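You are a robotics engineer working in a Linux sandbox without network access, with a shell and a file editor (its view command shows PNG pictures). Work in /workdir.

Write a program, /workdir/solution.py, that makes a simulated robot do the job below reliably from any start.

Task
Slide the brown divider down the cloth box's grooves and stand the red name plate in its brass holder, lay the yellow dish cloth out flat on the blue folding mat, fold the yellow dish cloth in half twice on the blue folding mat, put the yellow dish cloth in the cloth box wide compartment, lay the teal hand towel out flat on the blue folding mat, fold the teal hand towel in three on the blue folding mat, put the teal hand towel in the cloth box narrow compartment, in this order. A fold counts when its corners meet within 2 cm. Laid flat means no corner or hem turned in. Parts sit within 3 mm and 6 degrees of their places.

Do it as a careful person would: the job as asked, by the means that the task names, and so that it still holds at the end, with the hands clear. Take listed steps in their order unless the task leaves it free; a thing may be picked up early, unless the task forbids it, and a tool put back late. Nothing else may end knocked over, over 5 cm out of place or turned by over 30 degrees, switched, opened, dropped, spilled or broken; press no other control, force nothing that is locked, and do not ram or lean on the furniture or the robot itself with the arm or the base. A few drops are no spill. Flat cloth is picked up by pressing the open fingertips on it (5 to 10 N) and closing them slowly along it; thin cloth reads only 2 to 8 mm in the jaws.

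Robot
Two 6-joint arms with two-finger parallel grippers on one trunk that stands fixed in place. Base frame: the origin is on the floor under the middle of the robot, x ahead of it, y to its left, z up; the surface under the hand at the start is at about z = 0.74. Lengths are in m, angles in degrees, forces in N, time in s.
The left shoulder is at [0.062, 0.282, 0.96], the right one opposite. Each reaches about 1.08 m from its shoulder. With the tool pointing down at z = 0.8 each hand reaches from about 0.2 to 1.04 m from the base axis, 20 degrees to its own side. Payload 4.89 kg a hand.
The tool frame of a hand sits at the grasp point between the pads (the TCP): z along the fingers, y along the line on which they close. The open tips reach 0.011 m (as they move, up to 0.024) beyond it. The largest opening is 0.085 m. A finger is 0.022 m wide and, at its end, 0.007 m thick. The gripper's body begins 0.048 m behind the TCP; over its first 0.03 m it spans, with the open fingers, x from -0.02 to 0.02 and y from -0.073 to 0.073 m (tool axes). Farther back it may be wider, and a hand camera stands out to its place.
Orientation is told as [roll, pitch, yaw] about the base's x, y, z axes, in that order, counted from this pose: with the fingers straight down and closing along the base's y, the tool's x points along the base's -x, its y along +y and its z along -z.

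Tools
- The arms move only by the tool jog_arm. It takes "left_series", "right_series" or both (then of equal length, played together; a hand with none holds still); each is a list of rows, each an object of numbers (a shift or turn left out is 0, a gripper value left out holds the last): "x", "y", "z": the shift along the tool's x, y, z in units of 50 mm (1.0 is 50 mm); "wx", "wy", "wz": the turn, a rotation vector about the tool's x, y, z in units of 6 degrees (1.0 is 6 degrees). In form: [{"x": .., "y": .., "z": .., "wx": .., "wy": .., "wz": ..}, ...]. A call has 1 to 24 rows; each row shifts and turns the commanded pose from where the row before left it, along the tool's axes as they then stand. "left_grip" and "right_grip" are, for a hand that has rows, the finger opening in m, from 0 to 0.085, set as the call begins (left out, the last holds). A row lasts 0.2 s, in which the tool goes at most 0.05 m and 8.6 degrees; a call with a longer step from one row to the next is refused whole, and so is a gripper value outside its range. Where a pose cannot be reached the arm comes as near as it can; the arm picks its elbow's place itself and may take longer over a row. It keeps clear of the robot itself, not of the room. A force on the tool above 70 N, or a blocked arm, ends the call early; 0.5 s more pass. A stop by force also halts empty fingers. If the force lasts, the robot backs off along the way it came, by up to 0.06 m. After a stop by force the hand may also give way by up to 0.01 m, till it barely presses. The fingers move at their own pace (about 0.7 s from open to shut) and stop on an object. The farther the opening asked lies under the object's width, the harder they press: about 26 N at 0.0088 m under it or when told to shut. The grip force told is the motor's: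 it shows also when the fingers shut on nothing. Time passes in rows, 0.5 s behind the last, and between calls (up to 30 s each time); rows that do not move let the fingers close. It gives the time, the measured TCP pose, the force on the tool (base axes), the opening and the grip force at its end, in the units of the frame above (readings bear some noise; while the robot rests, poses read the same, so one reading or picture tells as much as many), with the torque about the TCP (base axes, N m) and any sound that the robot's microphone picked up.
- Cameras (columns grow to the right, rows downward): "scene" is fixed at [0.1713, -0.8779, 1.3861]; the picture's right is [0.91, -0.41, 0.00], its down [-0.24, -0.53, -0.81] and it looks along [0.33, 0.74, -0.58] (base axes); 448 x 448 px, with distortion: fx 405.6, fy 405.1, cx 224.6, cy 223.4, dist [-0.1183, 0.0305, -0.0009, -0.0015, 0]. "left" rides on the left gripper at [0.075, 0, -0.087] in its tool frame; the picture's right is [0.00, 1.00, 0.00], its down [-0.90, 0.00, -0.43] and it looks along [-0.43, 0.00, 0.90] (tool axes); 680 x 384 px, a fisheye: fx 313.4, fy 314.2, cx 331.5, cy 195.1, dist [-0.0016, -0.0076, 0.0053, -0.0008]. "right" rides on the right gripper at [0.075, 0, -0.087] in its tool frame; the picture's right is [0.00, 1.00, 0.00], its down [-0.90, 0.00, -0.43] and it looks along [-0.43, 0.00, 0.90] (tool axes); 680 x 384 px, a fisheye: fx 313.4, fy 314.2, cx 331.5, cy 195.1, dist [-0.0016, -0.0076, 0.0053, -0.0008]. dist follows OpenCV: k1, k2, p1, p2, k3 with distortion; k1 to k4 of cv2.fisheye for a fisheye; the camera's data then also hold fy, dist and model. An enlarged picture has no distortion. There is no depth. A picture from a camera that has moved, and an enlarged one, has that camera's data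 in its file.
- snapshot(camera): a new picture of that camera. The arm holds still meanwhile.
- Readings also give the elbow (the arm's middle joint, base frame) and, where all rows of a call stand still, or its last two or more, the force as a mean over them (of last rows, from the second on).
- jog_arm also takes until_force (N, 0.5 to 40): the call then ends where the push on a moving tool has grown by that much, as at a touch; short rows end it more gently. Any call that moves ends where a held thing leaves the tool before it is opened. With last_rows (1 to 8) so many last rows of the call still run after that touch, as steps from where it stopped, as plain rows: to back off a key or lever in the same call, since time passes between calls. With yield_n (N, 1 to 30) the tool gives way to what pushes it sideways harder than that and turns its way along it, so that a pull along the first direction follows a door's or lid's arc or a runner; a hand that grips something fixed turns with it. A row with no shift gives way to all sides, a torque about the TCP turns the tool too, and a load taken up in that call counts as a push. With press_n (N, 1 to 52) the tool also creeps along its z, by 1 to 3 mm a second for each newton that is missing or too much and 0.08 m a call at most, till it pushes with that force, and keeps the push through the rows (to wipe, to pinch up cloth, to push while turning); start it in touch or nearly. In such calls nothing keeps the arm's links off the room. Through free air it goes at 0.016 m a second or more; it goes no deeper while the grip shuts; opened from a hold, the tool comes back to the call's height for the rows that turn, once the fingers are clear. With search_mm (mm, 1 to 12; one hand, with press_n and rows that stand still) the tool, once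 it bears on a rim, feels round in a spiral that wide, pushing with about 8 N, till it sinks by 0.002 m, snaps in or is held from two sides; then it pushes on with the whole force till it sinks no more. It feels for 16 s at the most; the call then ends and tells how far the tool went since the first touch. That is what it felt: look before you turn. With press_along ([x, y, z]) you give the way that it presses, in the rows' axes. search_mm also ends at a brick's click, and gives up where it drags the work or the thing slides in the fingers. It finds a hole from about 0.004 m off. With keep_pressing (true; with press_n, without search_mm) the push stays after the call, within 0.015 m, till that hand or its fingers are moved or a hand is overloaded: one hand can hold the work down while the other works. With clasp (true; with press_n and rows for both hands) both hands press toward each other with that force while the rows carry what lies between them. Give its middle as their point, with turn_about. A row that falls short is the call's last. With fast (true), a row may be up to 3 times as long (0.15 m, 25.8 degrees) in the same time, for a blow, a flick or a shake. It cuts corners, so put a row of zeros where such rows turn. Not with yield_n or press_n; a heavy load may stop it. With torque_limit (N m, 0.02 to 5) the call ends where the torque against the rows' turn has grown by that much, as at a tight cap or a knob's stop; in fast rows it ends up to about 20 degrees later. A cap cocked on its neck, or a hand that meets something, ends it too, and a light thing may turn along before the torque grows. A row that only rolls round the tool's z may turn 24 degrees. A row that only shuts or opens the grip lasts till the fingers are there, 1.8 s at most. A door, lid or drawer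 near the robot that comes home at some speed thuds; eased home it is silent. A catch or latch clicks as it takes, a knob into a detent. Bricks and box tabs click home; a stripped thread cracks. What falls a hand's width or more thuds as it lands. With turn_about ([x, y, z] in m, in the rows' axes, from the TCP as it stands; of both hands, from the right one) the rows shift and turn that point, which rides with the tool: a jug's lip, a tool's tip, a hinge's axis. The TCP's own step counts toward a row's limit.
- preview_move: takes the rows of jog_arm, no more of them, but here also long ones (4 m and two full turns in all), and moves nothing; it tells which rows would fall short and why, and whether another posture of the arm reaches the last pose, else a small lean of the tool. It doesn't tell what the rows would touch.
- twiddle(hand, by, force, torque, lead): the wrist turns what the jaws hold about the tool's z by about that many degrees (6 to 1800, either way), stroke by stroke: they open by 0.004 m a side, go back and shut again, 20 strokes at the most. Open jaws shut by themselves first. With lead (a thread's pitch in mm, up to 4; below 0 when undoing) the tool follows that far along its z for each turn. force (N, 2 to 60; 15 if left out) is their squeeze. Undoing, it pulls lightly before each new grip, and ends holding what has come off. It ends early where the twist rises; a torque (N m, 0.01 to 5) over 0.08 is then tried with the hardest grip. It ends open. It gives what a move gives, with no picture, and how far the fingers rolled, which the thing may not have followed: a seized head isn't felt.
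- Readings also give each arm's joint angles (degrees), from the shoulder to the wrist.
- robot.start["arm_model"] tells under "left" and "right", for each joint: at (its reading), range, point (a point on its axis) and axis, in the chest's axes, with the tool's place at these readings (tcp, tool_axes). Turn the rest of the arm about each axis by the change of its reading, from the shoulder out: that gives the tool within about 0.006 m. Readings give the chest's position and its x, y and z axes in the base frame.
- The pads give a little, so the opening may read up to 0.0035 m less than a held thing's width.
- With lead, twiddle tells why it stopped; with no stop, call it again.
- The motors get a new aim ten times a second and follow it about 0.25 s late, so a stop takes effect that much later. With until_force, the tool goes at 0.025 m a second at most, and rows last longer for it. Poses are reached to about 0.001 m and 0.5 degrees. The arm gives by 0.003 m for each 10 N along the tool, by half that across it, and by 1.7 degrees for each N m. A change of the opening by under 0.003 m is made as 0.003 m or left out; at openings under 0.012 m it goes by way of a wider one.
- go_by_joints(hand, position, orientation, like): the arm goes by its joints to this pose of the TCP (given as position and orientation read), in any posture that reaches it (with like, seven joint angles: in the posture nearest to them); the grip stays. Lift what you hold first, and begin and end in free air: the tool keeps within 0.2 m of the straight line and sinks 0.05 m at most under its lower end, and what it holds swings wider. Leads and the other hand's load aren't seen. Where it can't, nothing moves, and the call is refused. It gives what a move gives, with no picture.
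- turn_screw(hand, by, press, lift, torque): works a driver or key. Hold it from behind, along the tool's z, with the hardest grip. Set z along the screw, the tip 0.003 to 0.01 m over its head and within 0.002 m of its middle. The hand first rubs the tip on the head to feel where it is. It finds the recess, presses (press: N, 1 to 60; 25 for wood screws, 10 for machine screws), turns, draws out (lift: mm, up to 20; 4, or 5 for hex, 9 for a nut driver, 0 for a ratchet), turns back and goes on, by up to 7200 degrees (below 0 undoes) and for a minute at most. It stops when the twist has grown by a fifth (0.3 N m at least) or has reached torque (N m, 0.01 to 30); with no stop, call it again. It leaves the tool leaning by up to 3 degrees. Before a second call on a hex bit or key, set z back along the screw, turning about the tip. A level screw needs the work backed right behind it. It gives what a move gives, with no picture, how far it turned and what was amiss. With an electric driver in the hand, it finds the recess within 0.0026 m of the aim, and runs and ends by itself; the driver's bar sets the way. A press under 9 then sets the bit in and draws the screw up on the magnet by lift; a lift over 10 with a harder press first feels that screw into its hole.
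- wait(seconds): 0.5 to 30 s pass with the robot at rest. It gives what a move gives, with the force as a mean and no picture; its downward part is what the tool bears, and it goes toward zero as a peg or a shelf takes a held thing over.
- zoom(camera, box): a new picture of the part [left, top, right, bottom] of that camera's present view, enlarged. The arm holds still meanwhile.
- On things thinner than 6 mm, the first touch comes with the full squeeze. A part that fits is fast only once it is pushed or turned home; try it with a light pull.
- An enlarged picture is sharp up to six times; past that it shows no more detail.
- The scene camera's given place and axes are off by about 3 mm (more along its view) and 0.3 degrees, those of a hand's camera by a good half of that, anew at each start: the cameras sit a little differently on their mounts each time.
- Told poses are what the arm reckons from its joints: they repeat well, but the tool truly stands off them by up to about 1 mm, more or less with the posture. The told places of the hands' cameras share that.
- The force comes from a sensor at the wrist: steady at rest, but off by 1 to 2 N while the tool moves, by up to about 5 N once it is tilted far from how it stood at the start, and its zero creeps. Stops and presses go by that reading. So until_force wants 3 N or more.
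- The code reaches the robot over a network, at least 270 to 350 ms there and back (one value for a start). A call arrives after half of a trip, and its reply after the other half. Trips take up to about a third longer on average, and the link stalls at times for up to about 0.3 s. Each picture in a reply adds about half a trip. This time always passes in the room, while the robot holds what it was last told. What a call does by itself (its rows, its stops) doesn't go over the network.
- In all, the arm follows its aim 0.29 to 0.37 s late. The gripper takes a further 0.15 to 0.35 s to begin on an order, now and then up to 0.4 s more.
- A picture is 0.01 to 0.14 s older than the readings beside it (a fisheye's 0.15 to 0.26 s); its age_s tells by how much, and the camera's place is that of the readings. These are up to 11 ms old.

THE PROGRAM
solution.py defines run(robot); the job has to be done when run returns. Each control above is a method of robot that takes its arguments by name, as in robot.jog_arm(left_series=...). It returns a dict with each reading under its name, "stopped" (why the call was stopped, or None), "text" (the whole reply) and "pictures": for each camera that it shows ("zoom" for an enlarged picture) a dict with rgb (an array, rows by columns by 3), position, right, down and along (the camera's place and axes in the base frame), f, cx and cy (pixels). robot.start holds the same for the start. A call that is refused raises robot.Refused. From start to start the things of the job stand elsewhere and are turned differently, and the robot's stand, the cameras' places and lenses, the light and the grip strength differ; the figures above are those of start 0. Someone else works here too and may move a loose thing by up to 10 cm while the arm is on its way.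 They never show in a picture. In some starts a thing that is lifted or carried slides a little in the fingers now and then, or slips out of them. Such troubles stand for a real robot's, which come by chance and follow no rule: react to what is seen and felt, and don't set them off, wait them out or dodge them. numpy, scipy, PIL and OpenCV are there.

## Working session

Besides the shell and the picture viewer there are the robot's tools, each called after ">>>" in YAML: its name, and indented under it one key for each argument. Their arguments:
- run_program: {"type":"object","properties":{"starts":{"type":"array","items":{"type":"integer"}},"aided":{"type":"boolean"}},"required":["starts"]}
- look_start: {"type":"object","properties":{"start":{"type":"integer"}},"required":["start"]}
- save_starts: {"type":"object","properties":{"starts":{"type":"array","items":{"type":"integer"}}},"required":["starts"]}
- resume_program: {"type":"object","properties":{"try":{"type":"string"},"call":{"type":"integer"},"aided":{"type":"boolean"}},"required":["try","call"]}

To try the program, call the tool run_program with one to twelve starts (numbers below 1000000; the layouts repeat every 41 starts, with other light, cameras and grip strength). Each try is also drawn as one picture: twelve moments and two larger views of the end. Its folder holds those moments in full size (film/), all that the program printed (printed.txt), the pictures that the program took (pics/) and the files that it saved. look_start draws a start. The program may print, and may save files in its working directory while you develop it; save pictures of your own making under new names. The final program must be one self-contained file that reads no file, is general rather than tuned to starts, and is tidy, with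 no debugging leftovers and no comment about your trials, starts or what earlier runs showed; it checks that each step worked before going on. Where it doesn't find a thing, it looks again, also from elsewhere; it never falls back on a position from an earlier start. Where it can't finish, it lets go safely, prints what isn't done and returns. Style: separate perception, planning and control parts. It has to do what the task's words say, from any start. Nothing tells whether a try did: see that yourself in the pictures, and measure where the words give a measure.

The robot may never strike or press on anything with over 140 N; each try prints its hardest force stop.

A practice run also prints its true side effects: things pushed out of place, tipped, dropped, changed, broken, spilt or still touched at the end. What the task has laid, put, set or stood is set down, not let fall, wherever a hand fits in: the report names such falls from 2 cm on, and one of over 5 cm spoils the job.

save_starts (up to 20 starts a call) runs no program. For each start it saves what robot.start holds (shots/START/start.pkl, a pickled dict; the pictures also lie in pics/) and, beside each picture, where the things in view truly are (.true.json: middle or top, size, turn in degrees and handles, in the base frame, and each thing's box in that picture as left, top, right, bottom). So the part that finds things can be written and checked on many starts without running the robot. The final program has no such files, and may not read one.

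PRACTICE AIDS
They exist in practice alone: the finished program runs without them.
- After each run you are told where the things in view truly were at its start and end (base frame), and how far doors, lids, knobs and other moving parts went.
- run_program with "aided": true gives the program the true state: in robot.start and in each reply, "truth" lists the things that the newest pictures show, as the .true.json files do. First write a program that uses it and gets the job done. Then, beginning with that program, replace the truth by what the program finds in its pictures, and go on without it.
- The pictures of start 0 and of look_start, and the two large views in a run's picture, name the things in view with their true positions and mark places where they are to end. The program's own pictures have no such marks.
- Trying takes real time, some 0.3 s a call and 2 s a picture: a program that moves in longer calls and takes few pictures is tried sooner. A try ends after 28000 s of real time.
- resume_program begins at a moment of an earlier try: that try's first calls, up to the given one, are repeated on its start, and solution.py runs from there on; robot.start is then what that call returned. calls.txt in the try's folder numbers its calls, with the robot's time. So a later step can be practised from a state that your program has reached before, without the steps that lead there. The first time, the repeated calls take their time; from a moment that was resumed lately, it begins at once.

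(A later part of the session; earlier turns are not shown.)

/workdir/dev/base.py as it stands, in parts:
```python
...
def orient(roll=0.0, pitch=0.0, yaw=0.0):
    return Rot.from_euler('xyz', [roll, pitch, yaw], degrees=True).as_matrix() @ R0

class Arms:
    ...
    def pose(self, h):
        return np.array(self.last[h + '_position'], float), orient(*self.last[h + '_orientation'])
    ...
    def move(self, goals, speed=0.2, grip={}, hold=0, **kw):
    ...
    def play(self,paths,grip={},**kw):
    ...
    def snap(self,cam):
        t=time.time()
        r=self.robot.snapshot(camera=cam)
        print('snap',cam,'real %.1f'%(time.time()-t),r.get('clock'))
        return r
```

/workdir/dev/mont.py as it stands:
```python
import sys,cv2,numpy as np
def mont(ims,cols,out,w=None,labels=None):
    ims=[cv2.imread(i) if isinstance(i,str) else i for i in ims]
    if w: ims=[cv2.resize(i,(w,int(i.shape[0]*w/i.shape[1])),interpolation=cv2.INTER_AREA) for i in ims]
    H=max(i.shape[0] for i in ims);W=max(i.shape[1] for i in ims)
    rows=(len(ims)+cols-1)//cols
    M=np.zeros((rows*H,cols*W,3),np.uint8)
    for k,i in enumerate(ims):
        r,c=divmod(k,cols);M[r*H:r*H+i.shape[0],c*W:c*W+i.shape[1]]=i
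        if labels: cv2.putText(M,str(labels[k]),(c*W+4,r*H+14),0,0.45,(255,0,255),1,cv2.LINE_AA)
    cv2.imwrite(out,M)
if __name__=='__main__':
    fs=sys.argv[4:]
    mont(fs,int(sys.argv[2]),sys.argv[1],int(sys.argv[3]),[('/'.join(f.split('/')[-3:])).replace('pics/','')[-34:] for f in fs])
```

View /tmp/m.png

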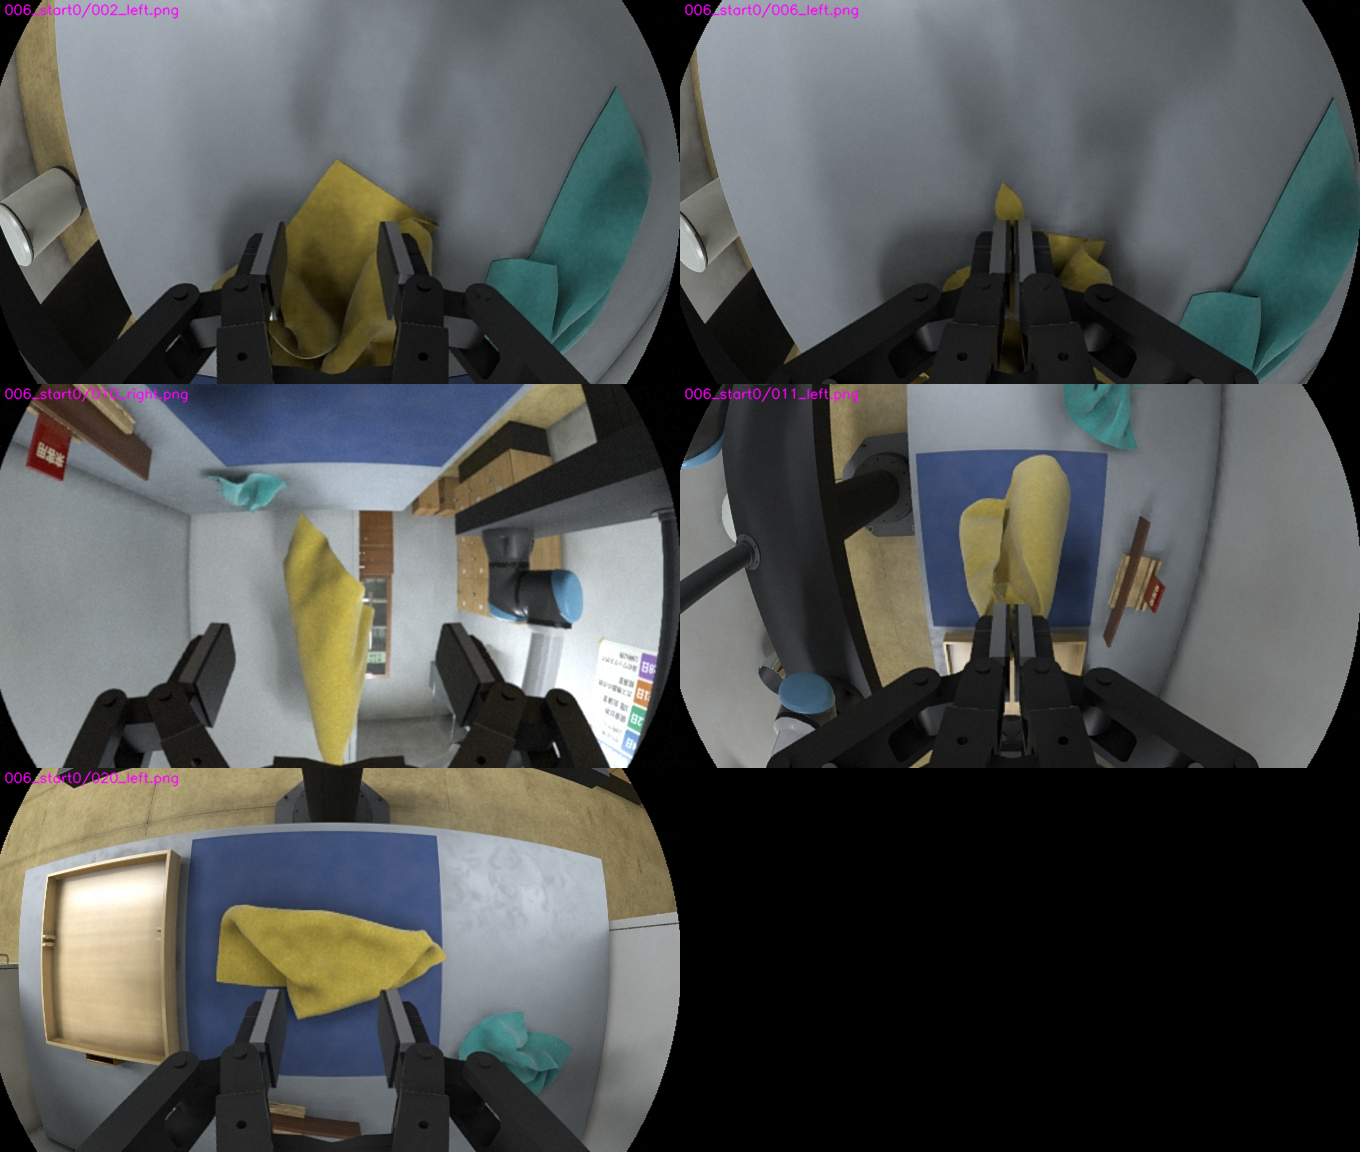

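```bash
cd /workdir && which gcc cc g++ clang; python3 -m pip list 2>/dev/null | head -30; cat > dev/cam.py <<'E'
import json,cv2,numpy as np
def load(f):
    f=f.replace('.png','')
    d=json.load(open(f+'.json'))
    d={k:(np.array(v) if isinstance(v,list) else v) for k,v in d.items()}
    d['rgb']=cv2.imread(f+'.png')[:,:,::-1].copy()
    return d
def project(c,P):
    Q=(np.asarray(P,float)-c['position'])@np.array([c['right'],c['down'],c['along']]).T
    x,y,z=Q[...,0],Q[...,1],Q[...,2]
    if c.get('model')=='fisheye':
        r=np.hypot(x,y)+1e-12;t=np.arctan2(r,z);k=c['dist']
        s=t*(1+k[0]*t**2+k[1]*t**4+k[2]*t**6+k[3]*t**8)/r
    else: s=1/np.maximum(z,1e-6)
    return np.stack([c['cx']+c['f']*x*s,c['cy']+c.get('fy',c['f'])*y*s],-1)
def ortho(c,x0,x1,y0,y1,z,res):
    xs=np.arange(x0,x1,res);ys=np.arange(y0,y1,res)
    X,Y=np.meshgrid(xs,ys,indexing='ij')
    uv=project(c,np.stack([X,Y,np.full_like(X,z)],-1)).astype(np.float32)
    return cv2.remap(c['rgb'],uv[...,0],uv[...,1],cv2.INTER_CUBIC)
E
cat > /tmp/a.py <<'E'
import sys;sys.path.insert(0,'dev')
from cam import *
from mont import mont
def g(im,x0,y0,res,step=0.005):
    im=np.clip((im[:,:,::-1]/255.)**0.6*255,0,255).astype(np.uint8).copy()
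    for k in range(0,200):
        p=int(round(k*step/res))
        if p<im.shape[0]: cv2.line(im,(0,p),(8,p),(255,0,255),1); cv2.putText(im,'%.0f'%((x0+k*step)*1000),(10,p+4),0,0.35,(255,0,255),1)
        if p<im.shape[1]:
            cv2.line(im,(p,0),(p,8),(255,0,255),1)
            if k%2==0: cv2.putText(im,'%.0f'%((y0+k*step)*1000),(p-14,20),0,0.35,(255,0,255),1)
    return im
d='runs/005_start0/pics/'
r=0.00015
ims=[g(ortho(load(d+'007_zoom'),0.68,0.725,-0.43,-0.33,0.77,r),0.68,-0.43,r),g(ortho(load(d+'010_zoom'),0.68,0.725,-0.43,-0.33,0.77,r),0.68,-0.43,r),
g(ortho(load(d+'014_zoom'),0.47,0.515,-0.29,-0.21,0.776,r),0.47,-0.29,r),g(ortho(load(d+'014_zoom'),0.47,0.515,-0.29,-0.21,0.746,r),0.47,-0.29,r)]
mont(ims,2,'/tmp/m.png')
E
python3 /tmp/a.py
cat > dev/e3.py <<'E'
def run(robot):
    A=Arms(robot)
    A.move({'right':([0.56,-0.38,1.0],orient(0,25,0))},speed=0.24)
    A.move({'right':([0.56,-0.1,0.9],orient(0,0,0))},speed=0.24)
    for i in range(2):
        r=robot.wait(seconds=0.5);print('wait',r['right_position'],r['right_orientation'])
    for i in range(3):
        r=robot.jog_arm(right_series=[{}]);print('zero',r['clock'],r['right_position'],r['right_orientation'])
    for i in range(6):
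        r=robot.jog_arm(right_series=[{'y':0.006}]);print('0.3mm',r['right_position'],r['right_orientation'])
    for i in range(4):
        r=robot.jog_arm(right_series=[{'y':0.9*(-1)**(i+1),'z':-0.4*(-1)**i}]*5);print('back and forth',r['clock'],r['right_position'],r['right_orientation'])
    for i in range(4):
        r=robot.jog_arm(right_series=[{'y':0.9*(-1)**(i+1),'z':-0.4*(-1)**i}]*5+[{}]);print('back and forth hold',r['clock'],r['right_position'],r['right_orientation'])
    r=robot.preview_move(right_series=[{'x':-10}]);print(r)
    r=robot.preview_move(right_series=[{'x':-1}]);print(r['text'])
    print('t',time.time()-A.t0,time.time())
E
cat dev/base.py dev/e3.py > solution.py
```

```text
which: no gcc in (/usr/local/sbin:/usr/local/bin:/usr/sbin:/usr/bin:/sbin:/bin)
which: no cc in (/usr/local/sbin:/usr/local/bin:/usr/sbin:/usr/bin:/sbin:/bin)
which: no g++ in (/usr/local/sbin:/usr/local/bin:/usr/sbin:/usr/bin:/sbin:/bin)
which: no clang in (/usr/local/sbin:/usr/local/bin:/usr/sbin:/usr/bin:/sbin:/bin)
```

View /tmp/m.png

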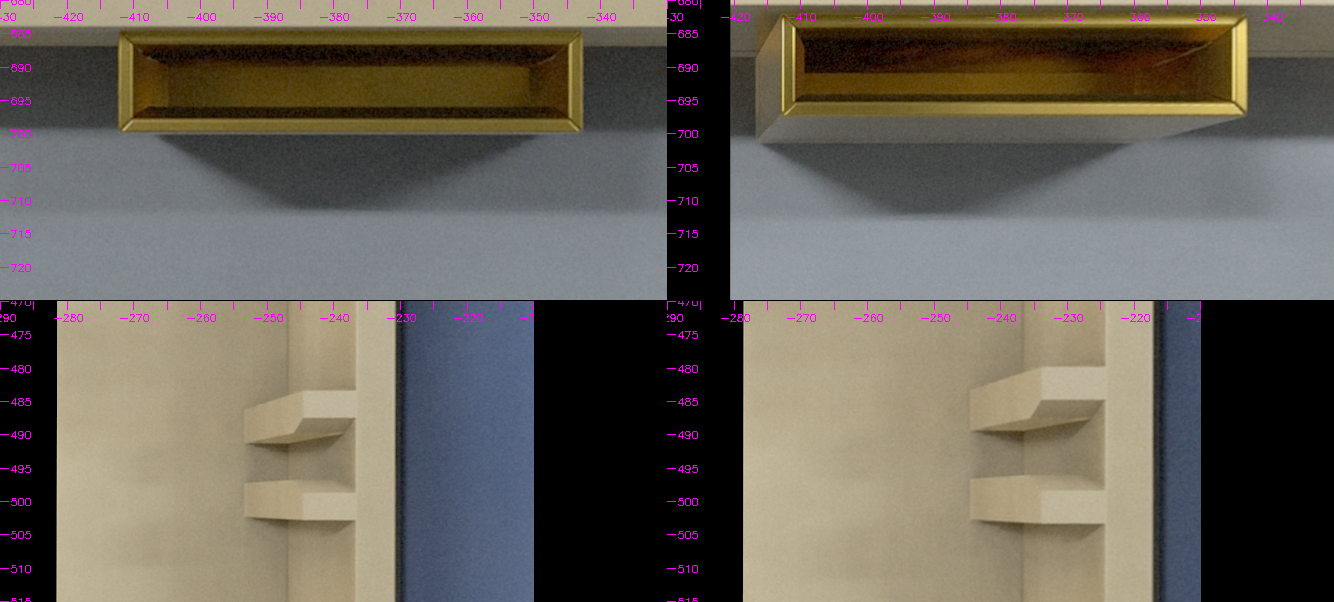

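>>> run_program:
  starts: [0,1,2,3]
  aided: true

```text
start 0: the program ran to its end; ended at 35 s after 23 calls; force stops 0; side effects: none; picture: runs/007_start0/film.png
truly, at the start (base frame, m): brown divider middle [0.751, -0.1, 0.768], turned -98.0 degrees; red name plate middle [0.81, -0.108, 0.781], turned -98.0 degrees; yellow dish cloth middle [0.49, 0.266, 0.76], its own corners [[0.451, 0.293, 0.741], [0.48, 0.198, 0.747], [0.558, 0.242, 0.741], [0.505, 0.369, 0.741]], 23% lying open; blue folding mat top [0.52, -0.03, 0.742], turned -90.0 degrees; cloth box wide compartment top [0.587, -0.38, 0.746], turned -90.0 degrees; teal hand towel middle [0.691, 0.291, 0.754], its own corners [[0.685, 0.426, 0.741], [0.767, 0.296, 0.741], [0.752, 0.17, 0.747], [0.609, 0.3, 0.741]], 43% lying open; cloth box narrow compartment top [0.433, -0.38, 0.746], turned -90.0 degrees; cloth box middle [0.535, -0.38, 0.758], turned -90.0 degrees; slotted rest middle [0.781, -0.104, 0.749], turned -98.0 degrees
truly, at the end (base frame, m): brown divider middle [0.751, -0.1, 0.768], turned -98.0 degrees; red name plate middle [0.81, -0.108, 0.781], turned -98.0 degrees; yellow dish cloth middle [0.49, 0.266, 0.76], its own corners [[0.451, 0.293, 0.741], [0.48, 0.198, 0.747], [0.558, 0.242, 0.741], [0.505, 0.369, 0.741]], 23% lying open; blue folding mat top [0.52, -0.03, 0.742], turned -90.0 degrees; cloth box wide compartment top [0.587, -0.38, 0.746], turned -90.0 degrees; teal hand towel middle [0.691, 0.291, 0.754], its own corners [[0.685, 0.426, 0.741], [0.767, 0.296, 0.741], [0.752, 0.17, 0.747], [0.609, 0.3, 0.741]], 43% lying open; cloth box narrow compartment top [0.433, -0.38, 0.746], turned -90.0 degrees; slotted rest middle [0.781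, -0.104, 0.749], turned -98.0 degrees; cloth box middle [0.535, -0.38, 0.758], turned -90.0 degrees
2, 0.2, 0.1]
back and forth 19.5 [0.5598, -0.3233, 0.9996] [-0.1, 0.2, 0.1]
back and forth 21.5 [0.5595, -0.0986, 0.8994] [-0.5, 0.3, 0.1]
back and forth 23.5 [0.5598, -0.3236, 0.9993] [-0.1, 0.2, 0.1]
back and forth 25.5 [0.5595, -0.0986, 0.8992] [-0.5, 0.3, 0.1]
back and forth hold 27.7 [0.5598, -0.3234, 0.9995] [-0.2, 0.2, 0.1]
back and forth hold 29.9 [0.5602, -0.0989, 0.8991] [-0.3, 0.3, 0.1]
back and forth hold 32.1 [0.5602, -0.3234, 0.9995] [-0.2, 0.2, 0.1]
back and forth hold 34.3 [0.5599, -0.0982, 0.8991] [-0.3, 0.2, 0.1]
{'stopped': None, 'text': 'right hand would fall short: row 1 (row 1: joint 3 at its end (1 is at the shoulder); short by 0.151 m and 0.0 degrees; no clear posture reaches the last pose from here)', 'right hand would fall short': 'row 1 (row 1: joint 3 at its end (1 is at the shoulder); short by 0.151 m and 0.0 degrees; no clear posture reaches the last pose from here)', 'truth': [{'name': 'brown divider', 'centre': [0.751, -0.1, 0.768], 'size': [0.282, 0.006, 0.045], 'yaw': -98.0, 'tilt': 0, 'foot_top_z': [0.746, 0.791]}, {'name': 'red name plate', 'centre': [0.81, -0.108, 0.781], 'size': [0.06, 0.006, 0.07], 'yaw': -98.0, 'tilt': 0, 'foot_top_z': [0.746, 0.816]}, {'name': 'yellow dish cloth', 'centre': [0.49, 0.266, 0.76], 'corners': [[0.421, 0.26, 0.764], [0.522, 0.184, 0.746], [0.564, 0.331, 0.743], [0.505, 0.369, 0.741]], 'top_z': 0.797, 'own_corners': [[0.451, 0.293, 0.741], [0.48, 0.198, 0.747], [0.558, 0.242, 0.741], [0.505, 0.369, 0.741]], 'lies_open': 0.23}, {'name': 'blue folding mat', 'top': [0.52, -0.03, 0.742], 'size': [0.37, 0.35], 'yaw': -90.0}, {'name': 'cloth box wide compartment', 'top': [0.587, -0.38, 0.746], 'size': [0.28, 0.179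], 'yaw': -90.0}, {'name': 'teal hand towel', 'centre': [0.691, 0.291, 0.754], 'corners': [[0.627, 0.211, 0.741], [0.752, 0.17, 0.747], [0.734, 0.39, 0.741], [0.685, 0.426, 0.741]], 'top_z': 0.788, 'own_corners': [[0.685, 0.426, 0.741], [0.767, 0.296, 0.741], [0.752, 0.17, 0.747], [0.609, 0.3, 0.741]], 'lies_open': 0.43}, {'name': 'cloth box narrow compartment', 'top': [0.433, -0.38, 0.746], 'size': [0.28, 0.113], 'yaw': -90.0}, {'name': 'slotted rest', 'centre': [0.781, -0.104, 0.749], 'size': [0.12, 0.09, 0.018], 'yaw': -98.0, 'tilt': 0, 'foot_top_z': [0.74, 0.758]}, {'name': 'cloth box', 'centre': [0.535, -0.38, 0.758], 'size': [0.296, 0.327, 0.036], 'yaw': -90.0, 'tilt': 0, 'foot_top_z': [0.74, 0.776]}], 'pictures': {}}
every row is in reach
t 23.364579439163208 1798076230.7651012

start 1: the program ran to its end; ended at 35 s after 23 calls; force stops 0; side effects: none; picture: runs/007_start1/film.png
truly, at the start (base frame, m): brown divider middle [0.774, -0.19, 0.768], turned -85.0 degrees; red name plate middle [0.833, -0.185, 0.781], turned -85.0 degrees; yellow dish cloth middle [0.484, 0.157, 0.757], its own corners [[0.466, 0.166, 0.741], [0.444, 0.1, 0.743], [0.569, 0.157, 0.741], [0.481, 0.259, 0.741]], 23% lying open; blue folding mat top [0.52, -0.13, 0.742], turned -90.0 degrees; cloth box wide compartment top [0.587, -0.48, 0.746], turned -90.0 degrees; teal hand towel middle [0.7, 0.173, 0.756], its own corners [[0.721, 0.269, 0.759], [0.763, 0.196, 0.741], [0.786, 0.088, 0.741], [0.601, 0.127, 0.742]], 38% lying open; cloth box narrow compartment top [0.433, -0.48, 0.746], turned -90.0 degrees; cloth box middle [0.535, -0.48, 0.758], turned -90.0 degrees; slotted rest middle [0.804, -0.187, 0.749], turned -85.0 degrees
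truly, at the end (base frame, m): brown divider middle [0.774, -0.19, 0.768], turned -85.0 degrees; red name plate middle [0.833, -0.185, 0.781], turned -85.0 degrees; yellow dish cloth middle [0.484, 0.157, 0.757], its own corners [[0.466, 0.166, 0.741], [0.444, 0.1, 0.743], [0.569, 0.157, 0.741], [0.481, 0.259, 0.741]], 23% lying open; blue folding mat top [0.52, -0.13, 0.742], turned -90.0 degrees; cloth box wide compartment top [0.587, -0.48, 0.746], turned -90.0 degrees; teal hand towel middle [0.7, 0.173, 0.756], its own corners [[0.721, 0.269, 0.759], [0.763, 0.196, 0.741], [0.786, 0.088, 0.741], [0.601, 0.127, 0.742]], 38% lying open; cloth box narrow compartment top [0.433, -0.48, 0.746], turned -90.0 degrees; slotted rest middle [0.804, -0.187, 0.749], turned -85.0 degrees; cloth box middle [0.535, -0.48, 0.758], turned -90.0 degrees
] [-0.1, 0.3, 0.1]
back and forth 18.8 [0.56, -0.3236, 0.9994] [0.0, 0.3, 0.0]
back and forth 20.9 [0.559, -0.0976, 0.8994] [-0.2, 0.3, 0.1]
back and forth 22.8 [0.5598, -0.323, 0.9993] [0.1, 0.2, 0.1]
back and forth 25.6 [0.5597, -0.0993, 0.8997] [-0.1, 0.3, 0.1]
back and forth hold 27.7 [0.5603, -0.3238, 1.0] [0.0, 0.3, 0.1]
back and forth hold 29.9 [0.5598, -0.0983, 0.8999] [-0.2, 0.3, 0.1]
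back and forth hold 32.1 [0.5604, -0.3237, 0.9999] [-0.1, 0.3, 0.1]
back and forth hold 34.3 [0.5597, -0.0982, 0.8999] [-0.1, 0.3, 0.1]
{'stopped': None, 'text': 'right hand would fall short: row 1 (row 1: joint 3 at its end (1 is at the shoulder); short by 0.151 m and 0.0 degrees; no clear posture reaches the last pose from here)', 'right hand would fall short': 'row 1 (row 1: joint 3 at its end (1 is at the shoulder); short by 0.151 m and 0.0 degrees; no clear posture reaches the last pose from here)', 'truth': [{'name': 'brown divider', 'centre': [0.774, -0.19, 0.768], 'size': [0.282, 0.006, 0.045], 'yaw': -85.0, 'tilt': 0, 'foot_top_z': [0.746, 0.791]}, {'name': 'red name plate', 'centre': [0.833, -0.185, 0.781], 'size': [0.06, 0.006, 0.07], 'yaw': -85.0, 'tilt': 0, 'foot_top_z': [0.746, 0.816]}, {'name': 'yellow dish cloth', 'centre': [0.484, 0.157, 0.757], 'corners': [[0.416, 0.144, 0.759], [0.49, 0.088, 0.748], [0.577, 0.164, 0.751], [0.481, 0.259, 0.741]], 'top_z': 0.789, 'own_corners': [[0.466, 0.166, 0.741], [0.444, 0.1, 0.743], [0.569, 0.157, 0.741], [0.481, 0.259, 0.741]], 'lies_open': 0.23}, {'name': 'blue folding mat', 'top': [0.52, -0.13, 0.742], 'size': [0.37, 0.35], 'yaw': -90.0}, {'name': 'cloth box wide compartment', 'top': [0.587, -0.48, 0.746], 'size': [0.28, 0.179], 'yaw': -90.0}, {'name': 'teal hand towel', 'centre': [0.7, 0.173, 0.756], 'corners': [[0.601, 0.127, 0.742], [0.754, 0.06, 0.753], [0.756, 0.226, 0.745], [0.677, 0.269, 0.764]], 'top_z': 0.786, 'own_corners': [[0.721, 0.269, 0.759], [0.763, 0.196, 0.741], [0.786, 0.088, 0.741], [0.601, 0.127, 0.742]], 'lies_open': 0.38}, {'name': 'cloth box narrow compartment', 'top': [0.433, -0.48, 0.746], 'size': [0.28, 0.113], 'yaw': -90.0}, {'name': 'slotted rest', 'centre': [0.804, -0.187, 0.749], 'size':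 [0.12, 0.09, 0.018], 'yaw': -85.0, 'tilt': 0, 'foot_top_z': [0.74, 0.758]}, {'name': 'cloth box', 'centre': [0.535, -0.48, 0.758], 'size': [0.296, 0.327, 0.036], 'yaw': -90.0, 'tilt': 0, 'foot_top_z': [0.74, 0.776]}], 'pictures': {}}
every row is in reach
t 22.529980182647705 1798076230.818586

start 2: the program ran to its end; ended at 35 s after 23 calls; force stops 0; side effects: none; picture: runs/007_start2/film.png
truly, at the start (base frame, m): brown divider middle [0.935, -0.202, 0.768], turned -84.0 degrees; red name plate middle [0.994, -0.196, 0.781], turned -84.0 degrees; yellow dish cloth middle [0.603, 0.25, 0.759], its own corners [[0.589, 0.253, 0.741], [0.593, 0.186, 0.741], [0.683, 0.245, 0.741], [0.572, 0.336, 0.741]], 21% lying open; blue folding mat top [0.67, -0.08, 0.742], turned -90.0 degrees; cloth box wide compartment top [0.738, -0.43, 0.746], turned -90.0 degrees; teal hand towel middle [0.812, 0.205, 0.752], its own corners [[0.891, 0.285, 0.773], [0.884, 0.178, 0.741], [0.848, 0.086, 0.743], [0.694, 0.232, 0.742]], 44% lying open; cloth box narrow compartment top [0.584, -0.43, 0.746], turned -90.0 degrees; cloth box middle [0.685, -0.43, 0.758], turned -90.0 degrees
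truly, at the end (base frame, m): brown divider middle [0.935, -0.202, 0.768], turned -84.0 degrees; red name plate middle [0.994, -0.196, 0.781], turned -84.0 degrees; yellow dish cloth middle [0.603, 0.25, 0.759], its own corners [[0.589, 0.253, 0.741], [0.593, 0.186, 0.741], [0.683, 0.245, 0.741], [0.572, 0.336, 0.741]], 21% lying open; blue folding mat top [0.67, -0.08, 0.742], turned -90.0 degrees; cloth box wide compartment top [0.738, -0.43, 0.746], turned -90.0 degrees; teal hand towel middle [0.812, 0.205, 0.752], its own corners [[0.891, 0.285, 0.773], [0.884, 0.178, 0.741], [0.848, 0.086, 0.743], [0.694, 0.232, 0.742]], 44% lying open; cloth box narrow compartment top [0.584, -0.43, 0.746], turned -90.0 degrees; cloth box middle [0.685, -0.43, 0.758], turned -90.0 degrees; slotted rest middle [0.964, -0.199, 0.749], turned -84.0 degrees
0.1]
back and forth 19.2 [0.5601, -0.3231, 0.9999] [0.0, 0.0, 0.1]
back and forth 21.4 [0.5601, -0.0981, 0.8994] [-0.3, 0.0, 0.1]
back and forth 23.4 [0.5605, -0.3235, 0.9999] [0.0, 0.0, 0.1]
back and forth 25.5 [0.5602, -0.0982, 0.8989] [-0.3, 0.0, 0.1]
back and forth hold 27.7 [0.5606, -0.3232, 0.9994] [-0.1, 0.0, 0.1]
back and forth hold 29.9 [0.5601, -0.0979, 0.9001] [-0.3, 0.0, 0.1]
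back and forth hold 32.0 [0.5599, -0.3235, 0.9996] [-0.1, 0.0, 0.1]
back and forth hold 34.2 [0.5605, -0.0983, 0.8994] [-0.3, 0.0, 0.1]
{'stopped': None, 'text': 'right hand would fall short: row 1 (row 1: joint 3 at its end (1 is at the shoulder); short by 0.152 m and 0.0 degrees; no clear posture reaches the last pose from here)', 'right hand would fall short': 'row 1 (row 1: joint 3 at its end (1 is at the shoulder); short by 0.152 m and 0.0 degrees; no clear posture reaches the last pose from here)', 'truth': [{'name': 'brown divider', 'centre': [0.935, -0.202, 0.768], 'size': [0.282, 0.006, 0.045], 'yaw': -84.0, 'tilt': 0, 'foot_top_z': [0.746, 0.791]}, {'name': 'red name plate', 'centre': [0.994, -0.196, 0.781], 'size': [0.06, 0.006, 0.07], 'yaw': -84.0, 'tilt': 0, 'foot_top_z': [0.746, 0.816]}, {'name': 'yellow dish cloth', 'centre': [0.603, 0.25, 0.759], 'corners': [[0.548, 0.235, 0.749], [0.623, 0.178, 0.753], [0.692, 0.254, 0.75], [0.572, 0.336, 0.741]], 'top_z': 0.793, 'own_corners': [[0.589, 0.253, 0.741], [0.593, 0.186, 0.741], [0.683, 0.245, 0.741], [0.572, 0.336, 0.741]], 'lies_open': 0.21}, {'name': 'blue folding mat', 'top': [0.67, -0.08, 0.742], 'size': [0.37, 0.35], 'yaw': -90.0}, {'name': 'cloth box wide compartment', 'top': [0.738, -0.43, 0.746], 'size': [0.28, 0.179], 'yaw': -90.0}, {'name': 'teal hand towel', 'centre': [0.812, 0.205, 0.752], 'corners': [[0.694, 0.232, 0.742], [0.771, 0.097, 0.744], [0.848, 0.086, 0.743], [0.891, 0.285, 0.773]], 'top_z': 0.781, 'own_corners': [[0.891, 0.285, 0.773], [0.884, 0.178, 0.741], [0.848, 0.086, 0.743], [0.694, 0.232, 0.742]], 'lies_open': 0.44}, {'name': 'cloth box narrow compartment', 'top': [0.584, -0.43, 0.746], 'size': [0.28, 0.113], 'yaw': -90.0}, {'name': 'cloth box', 'centre': [0.685, -0.43, 0.758],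 'size': [0.296, 0.327, 0.036], 'yaw': -90.0, 'tilt': 0, 'foot_top_z': [0.74, 0.776]}, {'name': 'slotted rest', 'centre': [0.964, -0.199, 0.749], 'size': [0.12, 0.09, 0.018], 'yaw': -84.0, 'tilt': 0, 'foot_top_z': [0.74, 0.758]}], 'pictures': {}}
every row is in reach
t 22.798307418823242 1798076231.0813692

start 3: the program ran to its end; ended at 36 s after 23 calls; force stops 0; side effects: none; picture: runs/007_start3/film.png
truly, at the start (base frame, m): brown divider middle [0.828, -0.113, 0.768], turned -93.0 degrees; red name plate middle [0.888, -0.116, 0.781], turned -93.0 degrees; yellow dish cloth middle [0.572, 0.214, 0.756], its own corners [[0.544, 0.204, 0.741], [0.568, 0.14, 0.741], [0.624, 0.221, 0.741], [0.513, 0.308, 0.741]], 29% lying open; blue folding mat top [0.62, -0.13, 0.742], turned -90.0 degrees; cloth box wide compartment top [0.687, -0.48, 0.746], turned -90.0 degrees; teal hand towel middle [0.795, 0.177, 0.755], its own corners [[0.855, 0.257, 0.754], [0.864, 0.179, 0.741], [0.845, 0.062, 0.747], [0.692, 0.166, 0.741]], 36% lying open; cloth box narrow compartment top [0.533, -0.48, 0.746], turned -90.0 degrees; cloth box middle [0.635, -0.48, 0.758], turned -90.0 degrees; slotted rest middle [0.858, -0.114, 0.749], turned -93.0 degrees
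truly, at the end (base frame, m): brown divider middle [0.828, -0.113, 0.768], turned -93.0 degrees; red name plate middle [0.888, -0.116, 0.781], turned -93.0 degrees; yellow dish cloth middle [0.572, 0.214, 0.756], its own corners [[0.544, 0.204, 0.741], [0.568, 0.14, 0.741], [0.624, 0.221, 0.741], [0.513, 0.308, 0.741]], 29% lying open; blue folding mat top [0.62, -0.13, 0.742], turned -90.0 degrees; cloth box wide compartment top [0.687, -0.48, 0.746], turned -90.0 degrees; teal hand towel middle [0.795, 0.177, 0.755], its own corners [[0.855, 0.257, 0.754], [0.864, 0.179, 0.741], [0.845, 0.062, 0.747], [0.692, 0.166, 0.741]], 36% lying open; cloth box narrow compartment top [0.533, -0.48, 0.746], turned -90.0 degrees; slotted rest middle [0.858, -0.114, 0.749], turned -93.0 degrees; cloth box middle [0.635, -0.48, 0.758], turned -90.0 degrees
2, 0.1]
back and forth 20.1 [0.5598, -0.323, 0.9994] [0.0, 0.1, 0.1]
back and forth 22.1 [0.5588, -0.0977, 0.8985] [-0.4, 0.2, 0.1]
back and forth 24.3 [0.5599, -0.3235, 0.9997] [-0.1, 0.2, 0.1]
back and forth 26.4 [0.559, -0.098, 0.8994] [-0.4, 0.2, 0.1]
back and forth hold 28.6 [0.5601, -0.3228, 0.9999] [-0.1, 0.2, 0.1]
back and forth hold 30.9 [0.5589, -0.0983, 0.8986] [-0.3, 0.2, 0.1]
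back and forth hold 33.1 [0.5599, -0.3226, 0.9996] [-0.1, 0.2, 0.1]
back and forth hold 35.4 [0.5593, -0.098, 0.8987] [-0.3, 0.2, 0.1]
{'stopped': None, 'text': 'right hand would fall short: row 1 (row 1: joint 3 at its end (1 is at the shoulder); short by 0.151 m and 0.0 degrees; no clear posture reaches the last pose from here)', 'right hand would fall short': 'row 1 (row 1: joint 3 at its end (1 is at the shoulder); short by 0.151 m and 0.0 degrees; no clear posture reaches the last pose from here)', 'truth': [{'name': 'brown divider', 'centre': [0.828, -0.113, 0.768], 'size': [0.282, 0.006, 0.045], 'yaw': -93.0, 'tilt': 0, 'foot_top_z': [0.746, 0.791]}, {'name': 'red name plate', 'centre': [0.888, -0.116, 0.781], 'size': [0.06, 0.006, 0.07], 'yaw': -93.0, 'tilt': 0, 'foot_top_z': [0.746, 0.816]}, {'name': 'yellow dish cloth', 'centre': [0.572, 0.214, 0.756], 'corners': [[0.513, 0.16, 0.752], [0.623, 0.148, 0.745], [0.658, 0.254, 0.742], [0.513, 0.308, 0.741]], 'top_z': 0.788, 'own_corners': [[0.544, 0.204, 0.741], [0.568, 0.14, 0.741], [0.624, 0.221, 0.741], [0.513, 0.308, 0.741]], 'lies_open': 0.29}, {'name': 'blue folding mat', 'top': [0.62, -0.13, 0.742], 'size': [0.37, 0.35], 'yaw': -90.0}, {'name': 'cloth box wide compartment', 'top': [0.687, -0.48, 0.746], 'size': [0.28, 0.179], 'yaw': -90.0}, {'name': 'teal hand towel', 'centre': [0.795, 0.177, 0.755], 'corners': [[0.706, 0.114, 0.761], [0.845, 0.062, 0.747], [0.855, 0.257, 0.754], [0.817, 0.267, 0.773]], 'top_z': 0.783, 'own_corners': [[0.855, 0.257, 0.754], [0.864, 0.179, 0.741], [0.845, 0.062, 0.747], [0.692, 0.166, 0.741]], 'lies_open': 0.36}, {'name': 'cloth box narrow compartment', 'top': [0.533, -0.48, 0.746], 'size': [0.28, 0.113], 'yaw': -90.0}, {'name': 'slotted rest', 'centre': [0.858, -0.114, 0.749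], 'size': [0.12, 0.09, 0.018], 'yaw': -93.0, 'tilt': 0, 'foot_top_z': [0.74, 0.758]}, {'name': 'cloth box', 'centre': [0.635, -0.48, 0.758], 'size': [0.296, 0.327, 0.036], 'yaw': -90.0, 'tilt': 0, 'foot_top_z': [0.74, 0.776]}], 'pictures': {}}
every row is in reach
t 24.709929704666138 1798076232.7704043
```

```bash
cd /workdir && head -14 runs/007_start0/printed.txt | cut -c1-150; cat > /tmp/a.py <<'E'
import sys;sys.path.insert(0,'dev')
from cam import *
from mont import mont
ims=[]
for f in ('runs/005_start0/pics/000_left','runs/006_start0/pics/011_left'):
    r=0.002
    im=ortho(load(f),0.52-0.3,0.52+0.6,-0.03-0.6,-0.03+0.7,0.74,r)[:,:,::-1].copy()
    for k in range(14):
        cv2.line(im,(k*50,0),(k*50,450),(255,0,255),1);cv2.putText(im,'%.1f'%(k*.1-.6),(k*50+2,10),0,0.35,(0,255,255),1)
        cv2.line(im,(0,k*50),(650,k*50),(255,0,255),1);cv2.putText(im,'%.1f'%(k*.1-.3),(2,k*50-2),0,0.35,(0,255,255),1)
    ims.append(im)
mont(ims,2,'/tmp/m.png')
E
python3 /tmp/a.py
cat > dev/log.py <<'E'
import builtins as _b
_LOG=open('log.txt','w')
def print(*a,**k):
    _b.print(*a,file=_LOG,flush=True)
E
cat > dev/e4.py <<'E'
def tr(r,name):
    for t in r.get('truth',[]):
        if t['name'].startswith(name): return t
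def run(robot):
    A=Arms(robot)
    m=np.array(tr(robot.start,'blue')['top']); y=tr(robot.start,'yellow'); t=tr(robot.start,'teal')
    A.move({'right':([m[0]-0.05,m[1]-0.42,1.0],orient(0,0,45))})
    for cl,dx in ((y,-0.08),(t,0.08)):
        C=np.array(cl['corners']); c=C[np.argmin(C[:,1])][:2]; d=np.array(cl['centre'][:2])-c; c=c+0.025*d/np.linalg.norm(d)
        A.move({'left':([*c,0.86],orient(0,0,-90))},grip={'left':0.04})
        A.move({'left':([*c,0.79],orient(0,0,-90))},grip={'left':0.04})
        r=A.move({'left':([*c,0.75],orient(0,0,-90))},speed=0.025,until_force=5)
        p,R=A.pose('left')
        r=A.play({'left':[(p,R)]*6},grip={'left':0.0},press_n=6)
        A.move({'left':([c[0]-0.1,c[1],1.12],orient(0,0,-90))})
        A.move({'left':([m[0]+dx,m[1]-0.1,1.08],orient(0,0,-90))})
        A.move({'left':([m[0]+dx,m[1]+0.15,0.775],orient(0,0,-90))})
        p,R=A.pose('left')
        r=A.play({'left':[(p,R)]*3},grip={'left':0.04})
        A.move({'left':(p+[0,0,0.12],R)})
    for dy in (0.08,0,-0.08):
        A.move({'left':([m[0]+0.06,m[1]+dy,1.12],orient(0,11,0))},grip={'left':0.085},hold=1)
        if dy==0: A.snap('left')
        r=robot.zoom(camera='left',box=[int(192-dy*630),0,int(472-dy*630),240])
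        print(r['text'],tr(r,'yellow'),tr(r,'teal'))
    print('t',time.time()-A.t0,time.time())
E
cat dev/log.py dev/base.py dev/e4.py > solution.py
```

```text
jog 4 real 1.1 sim 1.7 None [] ('right', [0.5598, -0.3797, 1.0], [0.1, 24.9, 0.1], [1.4, -0.3, 0.1], 0.0851)
jog 7 real 1.5 sim 2.4 None [] ('right', [0.5597, -0.1008, 0.8995], [-0.4, 0.3, 0.1], [0.3, -0.5, 1.0], 0.0851)
wait [0.5598, -0.1009, 0.8994] [-0.2, 0.2, 0.1]
wait [0.5598, -0.1009, 0.8993] [-0.2, 0.2, 0.1]
zero 7.9 [0.5598, -0.1009, 0.8993] [-0.2, 0.2, 0.1]
zero 9.1 [0.5598, -0.1009, 0.8993] [-0.2, 0.2, 0.1]
zero 10.3 [0.5598, -0.1009, 0.8993] [-0.2, 0.2, 0.1]
0.3mm [0.5602, -0.0998, 0.8992] [-0.3, 0.2, 0.1]
0.3mm [0.5602, -0.0998, 0.8993] [-0.2, 0.2, 0.1]
0.3mm [0.5602, -0.0998, 0.8992] [-0.2, 0.2, 0.1]
0.3mm [0.5602, -0.0998, 0.8992] [-0.2, 0.2, 0.1]
0.3mm [0.5606, -0.0987, 0.8994] [-0.2, 0.2, 0.1]
0.3mm [0.5606, -0.0987, 0.8994] [-0.2, 0.2, 0.1]
back and forth 19.5 [0.5598, -0.3233, 0.9996] [-0.1, 0.2, 0.1]
```

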